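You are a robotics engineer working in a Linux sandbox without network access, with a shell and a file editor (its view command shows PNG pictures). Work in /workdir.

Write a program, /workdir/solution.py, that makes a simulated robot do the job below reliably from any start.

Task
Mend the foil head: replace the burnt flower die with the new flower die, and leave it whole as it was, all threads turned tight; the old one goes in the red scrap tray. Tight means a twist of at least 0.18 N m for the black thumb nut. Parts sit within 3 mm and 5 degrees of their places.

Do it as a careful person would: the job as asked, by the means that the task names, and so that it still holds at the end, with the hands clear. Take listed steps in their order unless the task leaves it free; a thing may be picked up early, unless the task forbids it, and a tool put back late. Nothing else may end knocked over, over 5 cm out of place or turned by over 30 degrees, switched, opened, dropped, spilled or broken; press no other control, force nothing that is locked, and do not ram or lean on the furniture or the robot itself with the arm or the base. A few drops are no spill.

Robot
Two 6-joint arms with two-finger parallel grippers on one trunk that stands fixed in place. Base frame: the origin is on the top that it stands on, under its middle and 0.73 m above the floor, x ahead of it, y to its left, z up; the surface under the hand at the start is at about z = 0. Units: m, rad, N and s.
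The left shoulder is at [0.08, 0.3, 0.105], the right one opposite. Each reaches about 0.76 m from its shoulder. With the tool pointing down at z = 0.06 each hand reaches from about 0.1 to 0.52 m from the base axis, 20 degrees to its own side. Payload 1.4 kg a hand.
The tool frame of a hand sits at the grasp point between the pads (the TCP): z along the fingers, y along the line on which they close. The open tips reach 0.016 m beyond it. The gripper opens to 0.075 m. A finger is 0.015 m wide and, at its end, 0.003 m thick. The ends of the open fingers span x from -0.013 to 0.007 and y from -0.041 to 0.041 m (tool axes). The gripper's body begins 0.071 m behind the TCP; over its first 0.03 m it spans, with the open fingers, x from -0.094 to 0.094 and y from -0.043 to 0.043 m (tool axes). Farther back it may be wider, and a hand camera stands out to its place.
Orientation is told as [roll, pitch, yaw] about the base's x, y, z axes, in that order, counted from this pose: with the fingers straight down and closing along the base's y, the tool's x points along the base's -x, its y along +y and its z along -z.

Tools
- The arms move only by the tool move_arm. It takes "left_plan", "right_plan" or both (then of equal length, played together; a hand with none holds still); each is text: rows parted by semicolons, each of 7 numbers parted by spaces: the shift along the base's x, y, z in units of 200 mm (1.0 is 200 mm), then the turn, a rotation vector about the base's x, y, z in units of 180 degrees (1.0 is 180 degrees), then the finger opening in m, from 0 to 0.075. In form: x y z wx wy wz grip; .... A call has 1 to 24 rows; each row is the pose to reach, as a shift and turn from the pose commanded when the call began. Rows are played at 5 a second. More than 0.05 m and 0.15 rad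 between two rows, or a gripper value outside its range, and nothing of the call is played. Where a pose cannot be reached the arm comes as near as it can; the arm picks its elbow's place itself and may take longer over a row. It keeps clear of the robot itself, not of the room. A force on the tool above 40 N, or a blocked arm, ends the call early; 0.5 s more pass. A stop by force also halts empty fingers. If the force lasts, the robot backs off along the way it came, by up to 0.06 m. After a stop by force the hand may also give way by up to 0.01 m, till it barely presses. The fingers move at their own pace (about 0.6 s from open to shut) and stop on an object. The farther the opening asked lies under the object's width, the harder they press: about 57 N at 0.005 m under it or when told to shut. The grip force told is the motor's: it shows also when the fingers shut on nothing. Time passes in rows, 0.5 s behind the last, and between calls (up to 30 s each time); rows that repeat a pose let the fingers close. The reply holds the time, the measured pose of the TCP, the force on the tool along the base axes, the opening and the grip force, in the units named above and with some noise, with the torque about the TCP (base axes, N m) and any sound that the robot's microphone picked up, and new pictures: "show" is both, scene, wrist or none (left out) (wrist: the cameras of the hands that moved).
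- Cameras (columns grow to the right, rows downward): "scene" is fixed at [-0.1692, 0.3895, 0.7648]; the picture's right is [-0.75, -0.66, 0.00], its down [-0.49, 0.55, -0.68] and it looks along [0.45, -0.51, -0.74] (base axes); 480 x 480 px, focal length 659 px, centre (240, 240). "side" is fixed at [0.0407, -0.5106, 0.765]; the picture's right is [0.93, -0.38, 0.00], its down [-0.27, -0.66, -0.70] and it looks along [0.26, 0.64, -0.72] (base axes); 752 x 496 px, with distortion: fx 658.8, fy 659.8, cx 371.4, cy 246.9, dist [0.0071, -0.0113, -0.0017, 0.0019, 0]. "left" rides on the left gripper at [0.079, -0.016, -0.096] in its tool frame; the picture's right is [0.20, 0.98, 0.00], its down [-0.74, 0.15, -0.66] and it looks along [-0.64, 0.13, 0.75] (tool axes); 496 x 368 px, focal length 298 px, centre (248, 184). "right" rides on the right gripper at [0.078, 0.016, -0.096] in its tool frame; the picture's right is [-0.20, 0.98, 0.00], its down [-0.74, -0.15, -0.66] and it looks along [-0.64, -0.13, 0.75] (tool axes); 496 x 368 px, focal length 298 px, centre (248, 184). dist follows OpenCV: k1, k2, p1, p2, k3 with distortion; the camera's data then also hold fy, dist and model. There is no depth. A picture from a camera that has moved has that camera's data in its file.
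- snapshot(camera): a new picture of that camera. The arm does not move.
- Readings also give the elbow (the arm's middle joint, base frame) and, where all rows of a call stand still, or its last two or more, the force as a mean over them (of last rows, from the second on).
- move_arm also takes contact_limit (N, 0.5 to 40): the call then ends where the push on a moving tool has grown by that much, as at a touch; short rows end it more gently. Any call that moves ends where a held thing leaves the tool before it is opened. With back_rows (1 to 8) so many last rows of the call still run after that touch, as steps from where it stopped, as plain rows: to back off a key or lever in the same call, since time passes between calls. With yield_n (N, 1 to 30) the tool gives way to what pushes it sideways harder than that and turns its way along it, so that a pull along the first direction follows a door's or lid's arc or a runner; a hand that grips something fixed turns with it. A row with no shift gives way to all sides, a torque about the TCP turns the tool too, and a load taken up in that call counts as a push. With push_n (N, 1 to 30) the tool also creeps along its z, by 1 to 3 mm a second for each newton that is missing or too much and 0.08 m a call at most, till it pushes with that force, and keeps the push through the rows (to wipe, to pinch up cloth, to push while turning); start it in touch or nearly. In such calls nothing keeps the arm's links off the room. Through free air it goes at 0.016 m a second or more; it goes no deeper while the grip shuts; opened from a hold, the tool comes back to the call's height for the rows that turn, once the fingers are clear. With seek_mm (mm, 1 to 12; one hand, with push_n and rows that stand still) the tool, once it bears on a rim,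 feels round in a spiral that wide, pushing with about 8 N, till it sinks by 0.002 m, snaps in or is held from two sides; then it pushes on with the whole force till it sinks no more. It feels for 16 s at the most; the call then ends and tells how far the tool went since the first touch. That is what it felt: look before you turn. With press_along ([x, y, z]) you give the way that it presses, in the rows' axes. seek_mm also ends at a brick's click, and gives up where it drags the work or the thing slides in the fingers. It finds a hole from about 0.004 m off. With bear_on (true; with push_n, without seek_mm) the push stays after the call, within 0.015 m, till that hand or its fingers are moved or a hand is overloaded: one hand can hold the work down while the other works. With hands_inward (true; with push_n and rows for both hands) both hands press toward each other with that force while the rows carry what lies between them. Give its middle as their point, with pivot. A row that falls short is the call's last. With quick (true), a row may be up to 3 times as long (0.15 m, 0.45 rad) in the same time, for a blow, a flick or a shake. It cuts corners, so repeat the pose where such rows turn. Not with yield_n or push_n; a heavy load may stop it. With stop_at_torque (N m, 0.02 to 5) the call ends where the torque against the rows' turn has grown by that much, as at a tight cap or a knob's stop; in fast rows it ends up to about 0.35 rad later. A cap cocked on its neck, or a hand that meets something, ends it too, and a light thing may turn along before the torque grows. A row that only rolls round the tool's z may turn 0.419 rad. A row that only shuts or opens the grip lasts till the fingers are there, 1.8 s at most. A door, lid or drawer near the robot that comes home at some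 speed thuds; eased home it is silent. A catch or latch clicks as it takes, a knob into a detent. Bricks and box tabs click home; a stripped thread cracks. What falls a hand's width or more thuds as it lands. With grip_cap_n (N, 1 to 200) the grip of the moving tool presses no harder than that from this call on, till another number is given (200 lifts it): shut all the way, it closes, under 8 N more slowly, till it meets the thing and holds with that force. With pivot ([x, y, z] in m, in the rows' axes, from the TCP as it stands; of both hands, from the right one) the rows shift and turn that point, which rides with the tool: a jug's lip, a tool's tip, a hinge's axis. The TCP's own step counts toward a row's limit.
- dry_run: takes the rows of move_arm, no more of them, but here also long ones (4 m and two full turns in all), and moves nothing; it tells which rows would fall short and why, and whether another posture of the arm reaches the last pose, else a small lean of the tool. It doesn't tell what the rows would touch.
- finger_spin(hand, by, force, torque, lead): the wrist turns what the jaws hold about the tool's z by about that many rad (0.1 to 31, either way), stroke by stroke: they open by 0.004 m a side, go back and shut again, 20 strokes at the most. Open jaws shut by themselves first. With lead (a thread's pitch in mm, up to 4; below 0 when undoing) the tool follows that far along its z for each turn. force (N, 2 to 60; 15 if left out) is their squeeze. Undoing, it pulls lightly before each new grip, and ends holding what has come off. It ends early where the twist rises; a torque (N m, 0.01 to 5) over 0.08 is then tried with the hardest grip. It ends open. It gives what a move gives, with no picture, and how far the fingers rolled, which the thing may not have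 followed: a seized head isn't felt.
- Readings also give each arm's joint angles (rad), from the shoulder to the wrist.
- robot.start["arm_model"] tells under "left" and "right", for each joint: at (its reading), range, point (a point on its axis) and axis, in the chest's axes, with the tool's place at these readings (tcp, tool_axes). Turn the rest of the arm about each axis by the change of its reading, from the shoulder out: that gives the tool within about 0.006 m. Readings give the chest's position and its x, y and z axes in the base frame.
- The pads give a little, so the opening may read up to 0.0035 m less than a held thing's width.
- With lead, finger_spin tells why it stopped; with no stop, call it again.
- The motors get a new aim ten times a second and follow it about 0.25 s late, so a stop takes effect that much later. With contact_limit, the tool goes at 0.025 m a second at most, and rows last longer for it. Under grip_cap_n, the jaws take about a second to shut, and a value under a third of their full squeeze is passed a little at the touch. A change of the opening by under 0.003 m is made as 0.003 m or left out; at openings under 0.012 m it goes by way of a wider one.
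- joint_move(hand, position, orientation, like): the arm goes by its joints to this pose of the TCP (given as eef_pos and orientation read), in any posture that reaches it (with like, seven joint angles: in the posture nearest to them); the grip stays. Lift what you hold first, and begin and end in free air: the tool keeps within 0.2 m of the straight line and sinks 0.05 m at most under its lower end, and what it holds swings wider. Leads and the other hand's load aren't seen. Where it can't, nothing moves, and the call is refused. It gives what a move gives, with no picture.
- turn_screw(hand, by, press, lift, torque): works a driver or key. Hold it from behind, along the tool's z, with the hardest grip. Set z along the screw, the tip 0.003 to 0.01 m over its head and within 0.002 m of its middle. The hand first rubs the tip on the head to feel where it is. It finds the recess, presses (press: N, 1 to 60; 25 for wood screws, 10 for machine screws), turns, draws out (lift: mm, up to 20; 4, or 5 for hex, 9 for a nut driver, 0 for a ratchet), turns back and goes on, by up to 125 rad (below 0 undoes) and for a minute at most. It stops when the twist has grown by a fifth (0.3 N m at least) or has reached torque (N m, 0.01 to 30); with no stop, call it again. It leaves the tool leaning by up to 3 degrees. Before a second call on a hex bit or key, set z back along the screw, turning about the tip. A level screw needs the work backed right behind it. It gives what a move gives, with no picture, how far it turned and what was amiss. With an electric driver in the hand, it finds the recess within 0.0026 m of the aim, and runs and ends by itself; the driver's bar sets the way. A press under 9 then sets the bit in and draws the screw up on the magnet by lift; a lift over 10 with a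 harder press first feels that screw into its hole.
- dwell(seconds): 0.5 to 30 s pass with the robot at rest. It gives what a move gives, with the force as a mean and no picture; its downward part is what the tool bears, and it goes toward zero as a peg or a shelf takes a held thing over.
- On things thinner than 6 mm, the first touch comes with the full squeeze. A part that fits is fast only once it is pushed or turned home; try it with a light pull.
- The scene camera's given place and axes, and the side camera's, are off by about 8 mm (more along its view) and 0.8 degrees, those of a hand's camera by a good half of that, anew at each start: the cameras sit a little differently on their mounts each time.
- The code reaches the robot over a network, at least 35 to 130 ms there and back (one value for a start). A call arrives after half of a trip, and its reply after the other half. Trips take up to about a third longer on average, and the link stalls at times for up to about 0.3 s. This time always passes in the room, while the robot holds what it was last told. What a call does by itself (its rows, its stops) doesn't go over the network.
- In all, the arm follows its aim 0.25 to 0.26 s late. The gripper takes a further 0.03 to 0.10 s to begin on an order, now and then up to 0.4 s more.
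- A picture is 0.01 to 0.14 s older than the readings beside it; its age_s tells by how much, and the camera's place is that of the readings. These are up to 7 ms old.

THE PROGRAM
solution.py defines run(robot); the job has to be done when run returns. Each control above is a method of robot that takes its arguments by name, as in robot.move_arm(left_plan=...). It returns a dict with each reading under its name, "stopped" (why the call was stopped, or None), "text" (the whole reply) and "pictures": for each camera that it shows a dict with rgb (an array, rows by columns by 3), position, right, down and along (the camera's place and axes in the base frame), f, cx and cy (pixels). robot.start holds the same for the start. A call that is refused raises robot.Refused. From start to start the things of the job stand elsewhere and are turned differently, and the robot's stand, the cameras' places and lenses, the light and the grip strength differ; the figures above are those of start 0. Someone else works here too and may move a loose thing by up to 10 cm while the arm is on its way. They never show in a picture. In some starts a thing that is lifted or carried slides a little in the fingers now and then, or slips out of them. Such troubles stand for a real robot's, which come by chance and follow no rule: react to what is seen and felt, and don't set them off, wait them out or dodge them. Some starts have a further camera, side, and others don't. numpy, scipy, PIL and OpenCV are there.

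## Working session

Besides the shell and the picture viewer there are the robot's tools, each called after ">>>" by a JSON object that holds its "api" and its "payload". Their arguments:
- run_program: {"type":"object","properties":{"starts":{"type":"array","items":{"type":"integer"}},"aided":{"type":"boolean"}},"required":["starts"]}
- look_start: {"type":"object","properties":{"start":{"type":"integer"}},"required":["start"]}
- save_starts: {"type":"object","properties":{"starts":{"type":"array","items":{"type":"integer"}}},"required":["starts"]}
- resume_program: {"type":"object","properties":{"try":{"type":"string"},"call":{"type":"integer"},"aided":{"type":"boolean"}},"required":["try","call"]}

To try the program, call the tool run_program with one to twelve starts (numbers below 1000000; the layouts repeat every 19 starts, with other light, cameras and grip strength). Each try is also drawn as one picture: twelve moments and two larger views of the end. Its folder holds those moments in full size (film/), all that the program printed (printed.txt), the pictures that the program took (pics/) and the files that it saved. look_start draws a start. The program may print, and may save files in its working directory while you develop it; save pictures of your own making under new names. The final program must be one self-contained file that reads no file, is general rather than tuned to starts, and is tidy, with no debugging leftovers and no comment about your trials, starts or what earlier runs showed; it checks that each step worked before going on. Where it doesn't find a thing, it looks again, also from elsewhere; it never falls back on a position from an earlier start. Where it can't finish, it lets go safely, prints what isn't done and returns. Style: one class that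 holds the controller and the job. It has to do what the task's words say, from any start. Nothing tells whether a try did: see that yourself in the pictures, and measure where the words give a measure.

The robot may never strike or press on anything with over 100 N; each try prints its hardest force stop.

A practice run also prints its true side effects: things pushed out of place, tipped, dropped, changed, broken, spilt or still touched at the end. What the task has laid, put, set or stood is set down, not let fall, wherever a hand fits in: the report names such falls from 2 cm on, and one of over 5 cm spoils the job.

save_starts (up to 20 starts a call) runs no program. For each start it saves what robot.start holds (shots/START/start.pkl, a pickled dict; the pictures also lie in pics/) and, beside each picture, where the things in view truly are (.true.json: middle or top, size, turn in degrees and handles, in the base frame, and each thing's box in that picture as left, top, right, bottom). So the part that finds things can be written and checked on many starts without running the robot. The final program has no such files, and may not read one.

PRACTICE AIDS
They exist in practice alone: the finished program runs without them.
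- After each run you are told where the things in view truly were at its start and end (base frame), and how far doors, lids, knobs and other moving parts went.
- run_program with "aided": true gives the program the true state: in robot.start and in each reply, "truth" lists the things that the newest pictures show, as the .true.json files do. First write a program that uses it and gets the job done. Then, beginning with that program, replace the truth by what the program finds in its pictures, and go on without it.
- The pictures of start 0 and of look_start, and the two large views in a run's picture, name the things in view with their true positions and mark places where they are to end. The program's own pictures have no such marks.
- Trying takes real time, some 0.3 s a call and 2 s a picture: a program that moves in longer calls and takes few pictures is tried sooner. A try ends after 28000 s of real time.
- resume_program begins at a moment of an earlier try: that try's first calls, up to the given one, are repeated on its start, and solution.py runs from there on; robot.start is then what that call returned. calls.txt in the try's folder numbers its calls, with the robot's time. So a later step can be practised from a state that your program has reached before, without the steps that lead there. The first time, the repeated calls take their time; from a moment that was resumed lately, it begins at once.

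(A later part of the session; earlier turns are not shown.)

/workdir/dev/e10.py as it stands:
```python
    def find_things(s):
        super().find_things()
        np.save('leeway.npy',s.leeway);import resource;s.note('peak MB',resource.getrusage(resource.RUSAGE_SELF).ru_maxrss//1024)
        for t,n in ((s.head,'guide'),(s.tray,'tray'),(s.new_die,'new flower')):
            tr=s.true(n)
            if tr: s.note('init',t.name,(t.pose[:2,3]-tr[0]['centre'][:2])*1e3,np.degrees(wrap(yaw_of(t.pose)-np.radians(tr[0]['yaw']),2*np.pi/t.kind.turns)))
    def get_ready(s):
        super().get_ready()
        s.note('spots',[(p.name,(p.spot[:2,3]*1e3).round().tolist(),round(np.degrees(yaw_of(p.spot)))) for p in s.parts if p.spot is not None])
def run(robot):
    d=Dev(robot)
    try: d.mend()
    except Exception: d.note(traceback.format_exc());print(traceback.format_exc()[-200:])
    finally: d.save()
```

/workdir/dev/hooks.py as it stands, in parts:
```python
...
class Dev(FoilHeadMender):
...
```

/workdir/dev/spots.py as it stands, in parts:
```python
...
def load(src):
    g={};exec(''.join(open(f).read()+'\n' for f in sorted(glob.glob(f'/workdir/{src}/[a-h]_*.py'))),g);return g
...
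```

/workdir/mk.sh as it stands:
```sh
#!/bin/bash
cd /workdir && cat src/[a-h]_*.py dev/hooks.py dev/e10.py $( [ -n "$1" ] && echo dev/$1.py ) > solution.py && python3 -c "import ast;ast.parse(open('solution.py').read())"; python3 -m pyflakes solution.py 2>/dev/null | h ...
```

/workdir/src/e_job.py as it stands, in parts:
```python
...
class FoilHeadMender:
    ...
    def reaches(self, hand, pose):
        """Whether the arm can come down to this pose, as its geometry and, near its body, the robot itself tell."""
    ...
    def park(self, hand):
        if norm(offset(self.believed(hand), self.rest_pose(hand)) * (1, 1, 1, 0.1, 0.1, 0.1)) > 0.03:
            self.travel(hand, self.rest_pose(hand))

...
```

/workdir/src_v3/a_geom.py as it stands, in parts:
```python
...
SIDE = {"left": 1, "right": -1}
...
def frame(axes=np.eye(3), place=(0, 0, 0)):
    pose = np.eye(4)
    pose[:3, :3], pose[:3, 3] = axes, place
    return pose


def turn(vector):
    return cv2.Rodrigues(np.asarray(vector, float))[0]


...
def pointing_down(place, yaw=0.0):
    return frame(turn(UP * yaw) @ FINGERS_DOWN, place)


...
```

View /tmp/m.png

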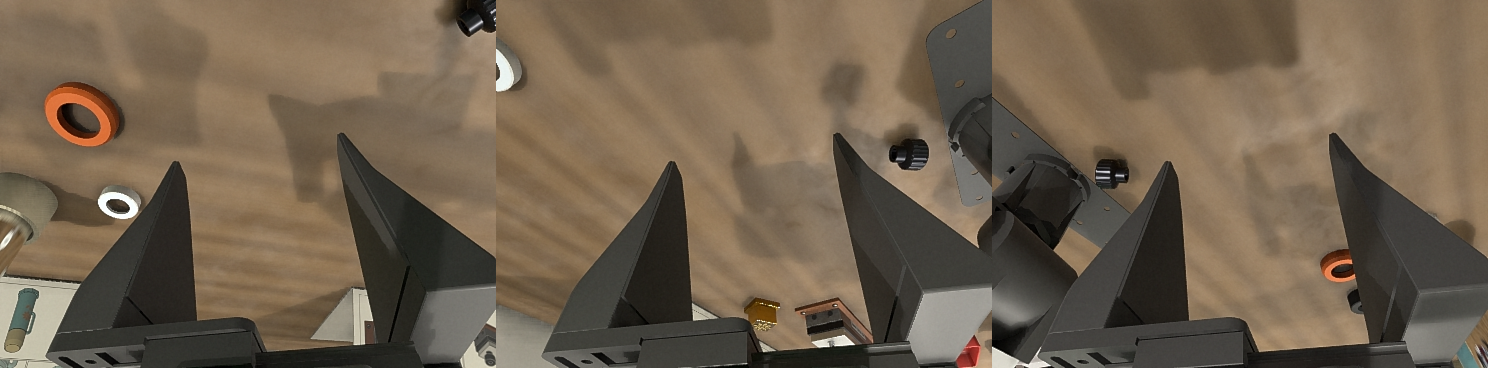

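```bash
cd /workdir && python3 - <<'E'
import json,numpy as np
# where the nut lies, from two pictures
A=[];b=[]
for n,(u,v) in (('537_right',(910-496,155)),('540_right',(1110-992,174))):
    j=json.load(open(f'runs/046_start159/pics/{n}.json'))
    d=np.array(j['along'])+np.array(j['right'])*(u-j['cx'])/j['f']+np.array(j['down'])*(v-j['cy'])/j['f'];p=np.array(j['position'])
    print(n,np.round(p+d*(0.012-p[2])/d[2],3))
E
cat > dev/e21.py <<'E'
def run(robot):
    d=Dev(robot);d.note=lambda *a:None;out=open('map.txt','w')
    for h in SIDE: d.park(h)
    h='right'
    for x in (.105,.12,.135):
      for y in (-.30,-.33,-.36):
        row=[]
        for name,axis,lean in (('y.66',1,.66),('x.6',0,.6),('x.9',0,.9)):
            ok=[]
            for yaw in range(-180,180,30):
                for sign in (1,-1):
                    v=np.zeros(3);v[axis]=sign*lean
                    P=pointing_down((x,y,.022),np.radians(yaw))@frame(turn(v))
                    if P[0,2]>-.3: continue
                    try:
                        if d.reaches(h,P): ok.append(yaw)
                    except RuntimeError: pass
            row.append((name,ok))
        print(x,y,row,file=out,flush=True)
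E
./mk.sh e21
```

```text
537_right [ 0.128 -0.316  0.012]
540_right [ 0.136 -0.318  0.012]
```

>>> {"api": "resume_program", "payload": {"try": "046_start159", "call": 151}}

```text
start 159: the program ran to its end; ended at 444 s after 139 calls; force stops 0; side effects: none; picture: runs/047_start159/film.png
truly, at the start (base frame, m): new flower die middle [0.385, -0.119, 0.016], turned 33.0 degrees; black die frame middle [0.31, 0.02, 0.029], turned -90.0 degrees; silver foil guide middle [0.31, 0.02, 0.04], turned -90.0 degrees; black thumb nut middle [0.31, 0.084, 0.055], turned -90.0 degrees; black thumb nut middle [0.31, -0.044, 0.055], turned -90.0 degrees; burnt flower die middle [0.31, 0.02, 0.032], turned -90.0 degrees; scrap top [0.18, 0.188, 0.004], turned -98.0 degrees; red scrap tray middle [0.18, 0.188, 0.015], turned -98.0 degrees; white mouth seal middle [0.35, -0.545, 0.006], turned 90.0 degrees; foil head leaflet middle [0.555, -0.026, 0.133], turned -88.0 degrees
truly, at the end (base frame, m): new flower die middle [0.385, -0.119, 0.016], turned 33.0 degrees; black die frame middle [0.31, 0.02, 0.029], turned -90.0 degrees; silver foil guide middle [0.31, 0.02, 0.04], turned -90.0 degrees; black thumb nut middle [0.31, 0.084, 0.055], turned -90.0 degrees; black thumb nut middle [0.129, -0.317, 0.013], turned -126.0 degrees; burnt flower die middle [0.31, 0.02, 0.032], turned -90.0 degrees; scrap top [0.18, 0.188, 0.004], turned -98.0 degrees; red scrap tray middle [0.18, 0.188, 0.015], turned -98.0 degrees; orange shoulder ring middle [0.255, -0.565, 0.007], turned 90.0 degrees; white mouth seal middle [0.35, -0.545, 0.006], turned 90.0 degrees; silvered glass liner middle [0.365, -0.64, 0.078], turned 90.0 degrees; foil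 head leaflet middle [0.555, -0.026, 0.133], turned -88.0 degrees
```

```bash
cd /workdir && cp dev/final_v3.py solution.py && cat runs/047_start159/map.txt
```

```text
0.105 -0.3 [('y.66', []), ('x.6', []), ('x.9', [])]
0.105 -0.33 [('y.66', []), ('x.6', []), ('x.9', [])]
0.105 -0.36 [('y.66', []), ('x.6', []), ('x.9', [])]
0.12 -0.3 [('y.66', []), ('x.6', []), ('x.9', [])]
0.12 -0.33 [('y.66', []), ('x.6', []), ('x.9', [])]
0.12 -0.36 [('y.66', []), ('x.6', []), ('x.9', [])]
0.135 -0.3 [('y.66', []), ('x.6', []), ('x.9', [])]
0.135 -0.33 [('y.66', []), ('x.6', []), ('x.9', [])]
0.135 -0.36 [('y.66', []), ('x.6', []), ('x.9', [])]
```

```bash
cd /workdir && cmp solution.py dev/final_v3.py && echo same && wc -l solution.py && free -m && ls
```

```text
same
1782 solution.py
               total        used        free      shared  buff/cache   available
Mem:            3984         389        3586          13         265        3595
Swap:              0           0           0
dev
mk.sh
pics
runs
shots
solution.py
src
src_v1
src_v2
src_v3
start0
```

>>> {"api": "run_program", "payload": {"starts": [162,163,164,165,166,167,168,169,170,171]}}

```text
start 162: the program ran to its end; ended at 1574 s after 621 calls; force stops 0; side effects: none; picture: runs/048_start162/film.png
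truly, at the start (base frame, m): new flower die middle [0.208, -0.187, 0.016], turned 3.0 degrees; black die frame middle [0.26, 0.02, 0.029], turned -90.0 degrees; silver foil guide middle [0.26, 0.02, 0.04], turned -90.0 degrees; black thumb nut middle [0.26, 0.084, 0.055], turned -90.0 degrees; black thumb nut middle [0.26, -0.044, 0.055], turned -90.0 degrees; burnt flower die middle [0.26, 0.02, 0.032], turned -90.0 degrees; scrap top [0.253, 0.255, 0.004], turned -74.0 degrees; red scrap tray middle [0.253, 0.255, 0.015], turned -74.0 degrees; foil head leaflet middle [0.562, 0.152, 0.133], turned -92.0 degrees
truly, at the end (base frame, m): new flower die middle [0.26, 0.02, 0.032], turned 90.0 degrees; black die frame middle [0.26, 0.02, 0.029], turned -90.0 degrees; silver foil guide middle [0.26, 0.02, 0.04], turned -90.0 degrees; black thumb nut middle [0.26, 0.084, 0.055], turned -29.0 degrees; black thumb nut middle [0.26, -0.044, 0.055], turned -27.0 degrees; burnt flower die middle [0.255, 0.257, 0.02], turned 15.0 degrees; scrap top [0.253, 0.255, 0.004], turned -74.0 degrees; red scrap tray middle [0.253, 0.255, 0.015], turned -74.0 degrees; white mouth seal middle [0.3, -0.545, 0.006], turned 90.0 degrees; foil head leaflet middle [0.562, 0.152, 0.133], turned -92.0 degrees
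Mishap: the new die is not where it was.
Done: the head is whole with the new die, both nuts are tight, and the burnt die is in the tray.

start 163: the program ran to its end; ended at 1499 s after 598 calls; force stops 0; side effects: none; picture: runs/048_start163/film.png
truly, at the start (base frame, m): new flower die middle [0.316, -0.271, 0.016], turned -102.0 degrees; black die frame middle [0.31, 0.02, 0.029], turned -90.0 degrees; silver foil guide middle [0.31, 0.02, 0.04], turned -90.0 degrees; black thumb nut middle [0.31, 0.084, 0.055], turned -90.0 degrees; black thumb nut middle [0.31, -0.044, 0.055], turned -90.0 degrees; burnt flower die middle [0.31, 0.02, 0.032], turned -90.0 degrees; scrap top [0.332, 0.27, 0.004], turned -69.0 degrees; red scrap tray middle [0.332, 0.27, 0.015], turned -69.0 degrees; foil head leaflet middle [0.535, 0.132, 0.133], turned -88.0 degrees; white mouth seal middle [0.35, -0.545, 0.006], turned 90.0 degrees; orange shoulder ring middle [0.255, -0.565, 0.007], turned 90.0 degrees; black liner cushion middle [0.255, -0.655, 0.01], turned 90.0 degrees
truly, at the end (base frame, m): new flower die middle [0.31, 0.02, 0.032], turned 0.0 degrees; black die frame middle [0.31, 0.02, 0.029], turned -90.0 degrees; silver foil guide middle [0.31, 0.021, 0.04], turned -90.0 degrees; black thumb nut middle [0.31, 0.084, 0.055], turned -63.0 degrees; black thumb nut middle [0.31, -0.044, 0.055], turned -19.0 degrees; burnt flower die middle [0.333, 0.271, 0.02], turned 21.0 degrees; scrap top [0.332, 0.27, 0.004], turned -69.0 degrees; red scrap tray middle [0.332, 0.27, 0.015], turned -69.0 degrees; orange shoulder ring middle [0.255, -0.565, 0.007], turned 90.0 degrees; white mouth seal middle [0.35, -0.545, 0.006], turned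 90.0 degrees; silvered glass liner middle [0.365, -0.64, 0.078], turned 90.0 degrees; foil head leaflet middle [0.535, 0.132, 0.133], turned -88.0 degrees; black liner cushion middle [0.255, -0.655, 0.01], turned 90.0 degrees
Done: the head is whole with the new die, both nuts are tight, and the burnt die is in the tray.

start 164: the program ran to its end; ended at 1463 s after 604 calls; force stops 0; side effects: none; picture: runs/048_start164/film.png
truly, at the start (base frame, m): new flower die middle [0.402, 0.008, 0.016], turned -39.0 degrees; black die frame middle [0.26, -0.08, 0.029], turned -90.0 degrees; silver foil guide middle [0.26, -0.08, 0.04], turned -90.0 degrees; black thumb nut middle [0.26, -0.016, 0.055], turned -90.0 degrees; black thumb nut middle [0.26, -0.144, 0.055], turned -90.0 degrees; burnt flower die middle [0.26, -0.08, 0.032], turned -90.0 degrees; scrap top [0.148, 0.152, 0.004], turned -125.0 degrees; foil head leaflet middle [0.561, -0.05, 0.133], turned -89.0 degrees; red scrap tray middle [0.148, 0.152, 0.015], turned -125.0 degrees; white mouth seal middle [0.3, -0.645, 0.006], turned 90.0 degrees; orange shoulder ring middle [0.205, -0.665, 0.007], turned 90.0 degrees
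truly, at the end (base frame, m): new flower die middle [0.26, -0.08, 0.032], turned -90.0 degrees; black die frame middle [0.26, -0.08, 0.029], turned -90.0 degrees; silver foil guide middle [0.26, -0.081, 0.04], turned -90.0 degrees; black thumb nut middle [0.26, -0.016, 0.055], turned -32.0 degrees; black thumb nut middle [0.26, -0.144, 0.055], turned -37.0 degrees; burnt flower die middle [0.147, 0.153, 0.02], turned -36.0 degrees; scrap top [0.148, 0.152, 0.004], turned -125.0 degrees; red scrap tray middle [0.148, 0.152, 0.015], turned -125.0 degrees; white mouth seal middle [0.3, -0.645, 0.006], turned 90.0 degrees; orange shoulder ring middle [0.205, -0.665, 0.007], turned 90.0 degrees; foil head leaflet middle [0.561, -0.05, 0.133], turned -89.0 degrees; silvered glass liner middle [0.315, -0.74, 0.078], turned 90.0 degrees
Done: the head is whole with the new die, both nuts are tight, and the burnt die is in the tray.

start 165: the program ran to its end; ended at 1479 s after 619 calls; force stops 0; side effects: none; picture: runs/048_start165/film.png
truly, at the start (base frame, m): new flower die middle [0.163, 0.147, 0.016], turned -36.0 degrees; black die frame middle [0.31, 0.07, 0.029], turned -90.0 degrees; silver foil guide middle [0.31, 0.07, 0.04], turned -90.0 degrees; black thumb nut middle [0.31, 0.134, 0.055], turned -90.0 degrees; black thumb nut middle [0.31, 0.006, 0.055], turned -90.0 degrees; burnt flower die middle [0.31, 0.07, 0.032], turned -90.0 degrees; scrap top [0.241, 0.268, 0.004], turned -65.0 degrees; red scrap tray middle [0.241, 0.268, 0.015], turned -65.0 degrees; foil head leaflet middle [0.485, 0.066, 0.133], turned -90.0 degrees; orange shoulder ring middle [0.255, -0.515, 0.007], turned 90.0 degrees
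truly, at the end (base frame, m): new flower die middle [0.31, 0.07, 0.032], turned 0.0 degrees; black die frame middle [0.31, 0.07, 0.029], turned -90.0 degrees; silver foil guide middle [0.31, 0.07, 0.04], turned -90.0 degrees; black thumb nut middle [0.31, 0.134, 0.055], turned -33.0 degrees; black thumb nut middle [0.31, 0.006, 0.055], turned -75.0 degrees; burnt flower die middle [0.239, 0.27, 0.02], turned 25.0 degrees; scrap top [0.241, 0.268, 0.004], turned -65.0 degrees; red scrap tray middle [0.241, 0.268, 0.015], turned -65.0 degrees; orange shoulder ring middle [0.255, -0.515, 0.007], turned 90.0 degrees; white mouth seal middle [0.35, -0.495, 0.006], turned 90.0 degrees; silvered glass liner middle [0.365, -0.59, 0.078], turned 90.0 degrees; foil head leaflet middle [0.485, 0.066, 0.133], turned -90.0 degrees
Mishap: the die frame is not where it was.
Done: the head is whole with the new die, both nuts are tight, and the burnt die is in the tray.

start 166: the program ran to its end; ended at 1476 s after 608 calls; force stops 0; side effects: none; picture: runs/048_start166/film.png
truly, at the start (base frame, m): new flower die middle [0.25, -0.29, 0.016], turned -31.0 degrees; black die frame middle [0.26, -0.13, 0.029], turned -90.0 degrees; silver foil guide middle [0.26, -0.13, 0.04], turned -90.0 degrees; black thumb nut middle [0.26, -0.066, 0.055], turned -90.0 degrees; black thumb nut middle [0.26, -0.194, 0.055], turned -90.0 degrees; burnt flower die middle [0.26, -0.13, 0.032], turned -90.0 degrees; scrap top [0.315, 0.071, 0.004], turned -56.0 degrees; red scrap tray middle [0.315, 0.071, 0.015], turned -56.0 degrees; foil head leaflet middle [0.564, -0.03, 0.133], turned -91.0 degrees; white mouth seal middle [0.3, -0.695, 0.006], turned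 90.0 degrees
truly, at the end (base frame, m): new flower die middle [0.26, -0.13, 0.032], turned 0.0 degrees; black die frame middle [0.26, -0.131, 0.029], turned -90.0 degrees; silver foil guide middle [0.26, -0.13, 0.04], turned -90.0 degrees; black thumb nut middle [0.26, -0.066, 0.055], turned -31.0 degrees; black thumb nut middle [0.26, -0.194, 0.055], turned 8.0 degrees; burnt flower die middle [0.315, 0.068, 0.02], turned 34.0 degrees; scrap top [0.315, 0.071, 0.004], turned -56.0 degrees; red scrap tray middle [0.315, 0.071, 0.015], turned -56.0 degrees; white mouth seal middle [0.3, -0.695, 0.006], turned 90.0 degrees; orange shoulder ring middle [0.205, -0.715, 0.007], turned 90.0 degrees; foil head leaflet middle [0.564, -0.03, 0.133], turned -91.0 degrees
Done: the head is whole with the new die, both nuts are tight, and the burnt die is in the tray.

start 167: the program ran to its end; ended at 1498 s after 626 calls; force stops 0; side effects: none; picture: runs/048_start167/film.png
truly, at the start (base frame, m): new flower die middle [0.136, -0.128, 0.016], turned 165.0 degrees; black die frame middle [0.31, 0.02, 0.029], turned -90.0 degrees; silver foil guide middle [0.31, 0.02, 0.04], turned -90.0 degrees; black thumb nut middle [0.31, 0.084, 0.055], turned -90.0 degrees; black thumb nut middle [0.31, -0.044, 0.055], turned -90.0 degrees; burnt flower die middle [0.31, 0.02, 0.032], turned -90.0 degrees; scrap top [0.176, 0.199, 0.004], turned -99.0 degrees; red scrap tray middle [0.176, 0.199, 0.015], turned -99.0 degrees; foil head leaflet middle [0.5, -0.001, 0.133], turned -90.0 degrees; orange shoulder ring middle [0.255, -0.565, 0.007], turned 90.0 degrees; silvered glass liner middle [0.365, -0.64, 0.078], turned 90.0 degrees; black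 liner cushion middle [0.255, -0.655, 0.01], turned 90.0 degrees
truly, at the end (base frame, m): new flower die middle [0.31, 0.02, 0.032], turned 180.0 degrees; black die frame middle [0.31, 0.021, 0.029], turned -90.0 degrees; silver foil guide middle [0.31, 0.02, 0.04], turned -90.0 degrees; black thumb nut middle [0.31, 0.084, 0.055], turned -9.0 degrees; black thumb nut middle [0.31, -0.044, 0.055], turned -26.0 degrees; burnt flower die middle [0.176, 0.2, 0.02], turned -9.0 degrees; scrap top [0.176, 0.199, 0.004], turned -99.0 degrees; red scrap tray middle [0.176, 0.199, 0.015], turned -99.0 degrees; white mouth seal middle [0.35, -0.545, 0.006], turned 90.0 degrees; orange shoulder ring middle [0.255, -0.565, 0.007], turned 90.0 degrees; silvered glass liner middle [0.365, -0.64, 0.078], turned 90.0 degrees; foil head leaflet middle [0.5, -0.001, 0.133], turned -90.0 degrees
Done: the head is whole with the new die, both nuts are tight, and the burnt die is in the tray.

start 168: the program ran to its end; ended at 1480 s after 595 calls; force stops 0; side effects: none; picture: runs/048_start168/film.png
truly, at the start (base frame, m): new flower die middle [0.216, -0.17, 0.016], turned -11.0 degrees; black die frame middle [0.26, 0.02, 0.029], turned -90.0 degrees; silver foil guide middle [0.26, 0.02, 0.04], turned -90.0 degrees; black thumb nut middle [0.26, 0.084, 0.055], turned -90.0 degrees; black thumb nut middle [0.26, -0.044, 0.055], turned -90.0 degrees; burnt flower die middle [0.26, 0.02, 0.032], turned -90.0 degrees; scrap top [0.162, -0.027, 0.004], turned 91.0 degrees; foil head leaflet middle [0.51, 0.099, 0.133], turned -101.0 degrees; silvered glass liner middle [0.315, -0.64, 0.078], turned 90.0 degrees; red scrap tray middle [0.162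, -0.027, 0.015], turned 91.0 degrees; black liner cushion middle [0.205, -0.655, 0.01], turned 90.0 degrees
truly, at the end (base frame, m): new flower die middle [0.26, 0.02, 0.032], turned 0.0 degrees; black die frame middle [0.26, 0.02, 0.029], turned -90.0 degrees; silver foil guide middle [0.26, 0.02, 0.04], turned -90.0 degrees; black thumb nut middle [0.26, 0.084, 0.055], turned -26.0 degrees; black thumb nut middle [0.26, -0.044, 0.055], turned -19.0 degrees; burnt flower die middle [0.163, -0.025, 0.02], turned -89.0 degrees; scrap top [0.162, -0.027, 0.004], turned 91.0 degrees; white mouth seal middle [0.3, -0.545, 0.006], turned 90.0 degrees; silvered glass liner middle [0.315, -0.64, 0.078], turned 90.0 degrees; foil head leaflet middle [0.51, 0.099, 0.133], turned -101.0 degrees; red scrap tray middle [0.162, -0.027, 0.015], turned 91.0 degrees; black liner cushion middle [0.205, -0.655, 0.01], turned 90.0 degrees
Done: the head is whole with the new die, both nuts are tight, and the burnt die is in the tray.

start 169: the program ran to its end; ended at 1518 s after 603 calls; force stops 0; side effects: none; picture: runs/048_start169/film.png
truly, at the start (base frame, m): new flower die middle [0.198, -0.213, 0.016], turned -85.0 degrees; black die frame middle [0.26, -0.03, 0.029], turned -90.0 degrees; silver foil guide middle [0.26, -0.03, 0.04], turned -90.0 degrees; black thumb nut middle [0.26, 0.034, 0.055], turned -90.0 degrees; black thumb nut middle [0.26, -0.094, 0.055], turned -90.0 degrees; burnt flower die middle [0.26, -0.03, 0.032], turned -90.0 degrees; scrap top [0.269, 0.221, 0.004], turned -85.0 degrees; red scrap tray middle [0.269, 0.221, 0.015], turned -85.0 degrees; foil head leaflet middle [0.489, -0.03, 0.133], turned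 -105.0 degrees; orange shoulder ring middle [0.205, -0.615, 0.007], turned 90.0 degrees; black liner cushion middle [0.205, -0.705, 0.01], turned 90.0 degrees
truly, at the end (base frame, m): new flower die middle [0.26, -0.03, 0.032], turned 0.0 degrees; black die frame middle [0.26, -0.03, 0.029], turned -90.0 degrees; silver foil guide middle [0.26, -0.03, 0.04], turned -90.0 degrees; black thumb nut middle [0.26, 0.034, 0.055], turned 33.0 degrees; black thumb nut middle [0.26, -0.094, 0.055], turned -15.0 degrees; burnt flower die middle [0.268, 0.224, 0.02], turned 5.0 degrees; scrap top [0.269, 0.221, 0.004], turned -85.0 degrees; red scrap tray middle [0.269, 0.221, 0.015], turned -85.0 degrees; foil head leaflet middle [0.489, -0.03, 0.133], turned -105.0 degrees
Done: the head is whole with the new die, both nuts are tight, and the burnt die is in the tray.

start 170: the program ran to its end; ended at 2228 s after 698 calls; force stops 0; side effects: fl liner tipped; dh nut0 on the floor; fl liner was pushed out of place; picture: runs/048_start170/film.png
truly, at the start (base frame, m): new flower die middle [0.33, -0.122, 0.016], turned 37.0 degrees; black die frame middle [0.26, 0.02, 0.029], turned -90.0 degrees; silver foil guide middle [0.26, 0.02, 0.04], turned -90.0 degrees; black thumb nut middle [0.26, 0.084, 0.055], turned -90.0 degrees; black thumb nut middle [0.26, -0.044, 0.055], turned -90.0 degrees; burnt flower die middle [0.26, 0.02, 0.032], turned -90.0 degrees; scrap top [0.133, 0.163, 0.004], turned -122.0 degrees; white mouth seal middle [0.3, -0.545, 0.006], turned 90.0 degrees; foil head leaflet middle [0.504, -0.093, 0.133], turned -98.0 degrees; orange shoulder ring middle [0.205, -0.565, 0.007], turned 90.0 degrees; red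 scrap tray middle [0.133, 0.163, 0.015], turned -122.0 degrees; silvered glass liner middle [0.315, -0.64, 0.078], turned 90.0 degrees; black liner cushion middle [0.205, -0.655, 0.01], turned 90.0 degrees
truly, at the end (base frame, m): new flower die middle [0.33, -0.122, 0.016], turned 37.0 degrees; black die frame middle [0.26, 0.02, 0.029], turned -90.0 degrees; silver foil guide middle [0.26, 0.02, 0.04], turned -90.0 degrees; black thumb nut middle [0.252, -0.147, 0.011], turned -86.0 degrees; burnt flower die middle [0.26, 0.02, 0.032], turned -90.0 degrees; scrap top [0.133, 0.163, 0.004], turned -122.0 degrees; red scrap tray middle [0.133, 0.163, 0.015], turned -122.0 degrees; white mouth seal middle [0.3, -0.545, 0.006], turned 90.0 degrees; orange shoulder ring middle [0.205, -0.565, 0.007], turned 90.0 degrees; foil head leaflet middle [0.504, -0.093, 0.133], turned -98.0 degrees; silvered glass liner middle [0.343, -0.661, 0.075], turned 77.0 degrees; black liner cushion middle [0.205, -0.655, 0.01], turned 90.0 degrees
Mishap: the second thumb nut slipped out of the fingers.
Mishap: the second thumb nut is not where it was.
Mishap: the second thumb nut is not where it was.
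Mishap: the right hand did not get to where it was sent.
Mishap: the right hand did not get to where it was sent.
Mishap: the second thumb nut is not where it was.
Mishap: the second thumb nut is not where it was.
Given up, as the second thumb nut is not where it was. Not done: taking off the second thumb nut; taking off the foil guide; taking off the die frame; putting the burnt die in the tray; fitting the new die; fitting the die frame; fitting the foil guide; fitting the first thumb nut; fitting the second thumb nut.

start 171: the program ran to its end; ended at 1611 s after 608 calls; force stops 0; side effects: none; picture: runs/048_start171/film.png
truly, at the start (base frame, m): new flower die middle [0.29, -0.158, 0.016], turned -148.0 degrees; black die frame middle [0.31, 0.02, 0.029], turned -90.0 degrees; silver foil guide middle [0.31, 0.02, 0.04], turned -90.0 degrees; black thumb nut middle [0.31, 0.084, 0.055], turned -90.0 degrees; black thumb nut middle [0.31, -0.044, 0.055], turned -90.0 degrees; burnt flower die middle [0.31, 0.02, 0.032], turned -90.0 degrees; scrap top [0.27, 0.242, 0.004], turned -113.0 degrees; red scrap tray middle [0.27, 0.242, 0.015], turned -113.0 degrees; foil head leaflet middle [0.531, 0.109, 0.133], turned -82.0 degrees; orange shoulder ring middle [0.255, -0.565, 0.007], turned 90.0 degrees
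truly, at the end (base frame, m): new flower die middle [0.31, 0.02, 0.032], turned -90.0 degrees; black die frame middle [0.31, 0.02, 0.029], turned -90.0 degrees; silver foil guide middle [0.31, 0.02, 0.04], turned -90.0 degrees; black thumb nut middle [0.31, 0.084, 0.055], turned -139.0 degrees; black thumb nut middle [0.31, -0.044, 0.055], turned -41.0 degrees; burnt flower die middle [0.27, 0.245, 0.02], turned -23.0 degrees; scrap top [0.27, 0.242, 0.004], turned -113.0 degrees; red scrap tray middle [0.27, 0.242, 0.015], turned -113.0 degrees; white mouth seal middle [0.35, -0.545, 0.006], turned 90.0 degrees; orange shoulder ring middle [0.255, -0.565, 0.007], turned 90.0 degrees; silvered glass liner middle [0.365, -0.64, 0.078], turned 90.0 degrees; foil head leaflet middle [0.531, 0.109, 0.133], turned -82.0 degrees
Done: the head is whole with the new die, both nuts are tight, and the burnt die is in the tray.
```

```bash
cd /workdir && ls runs/048_start170 runs/048_start170/film && ls runs/048_start170/pics | wc -l && cat runs/048_start170/printed.txt && wc -l runs/048_start170/calls.txt && head -5 runs/048_start170/calls.txt | cut -c1-300
```

```text
runs/048_start170:
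calls.txt
film
film.png
pics
printed.txt
solution.py

runs/048_start170/film:
00_0s.png
01_53s.png
02_136s.png
03_230s.png
04_367s.png
05_579s.png
06_804s.png
07_1030s.png
08_1233s.png
09_1524s.png
10_1887s.png
11_2228s.png
506
Mishap: the second thumb nut slipped out of the fingers.
Mishap: the second thumb nut is not where it was.
Mishap: the second thumb nut is not where it was.
Mishap: the right hand did not get to where it was sent.
Mishap: the right hand did not get to where it was sent.
Mishap: the second thumb nut is not where it was.
Mishap: the second thumb nut is not where it was.
Given up, as the second thumb nut is not where it was. Not done: taking off the second thumb nut; taking off the foil guide; taking off the die frame; putting the burnt die in the tray; fitting the new die; fitting the die frame; fitting the foil guide; fitting the first thumb nut; fitting the second thumb nut.
698 runs/048_start170/calls.txt
1 2.4 s move_arm
2 2.5 s snapshot
3 8.0 s move_arm
4 9.6 s move_arm
5 9.7 s snapshot
```

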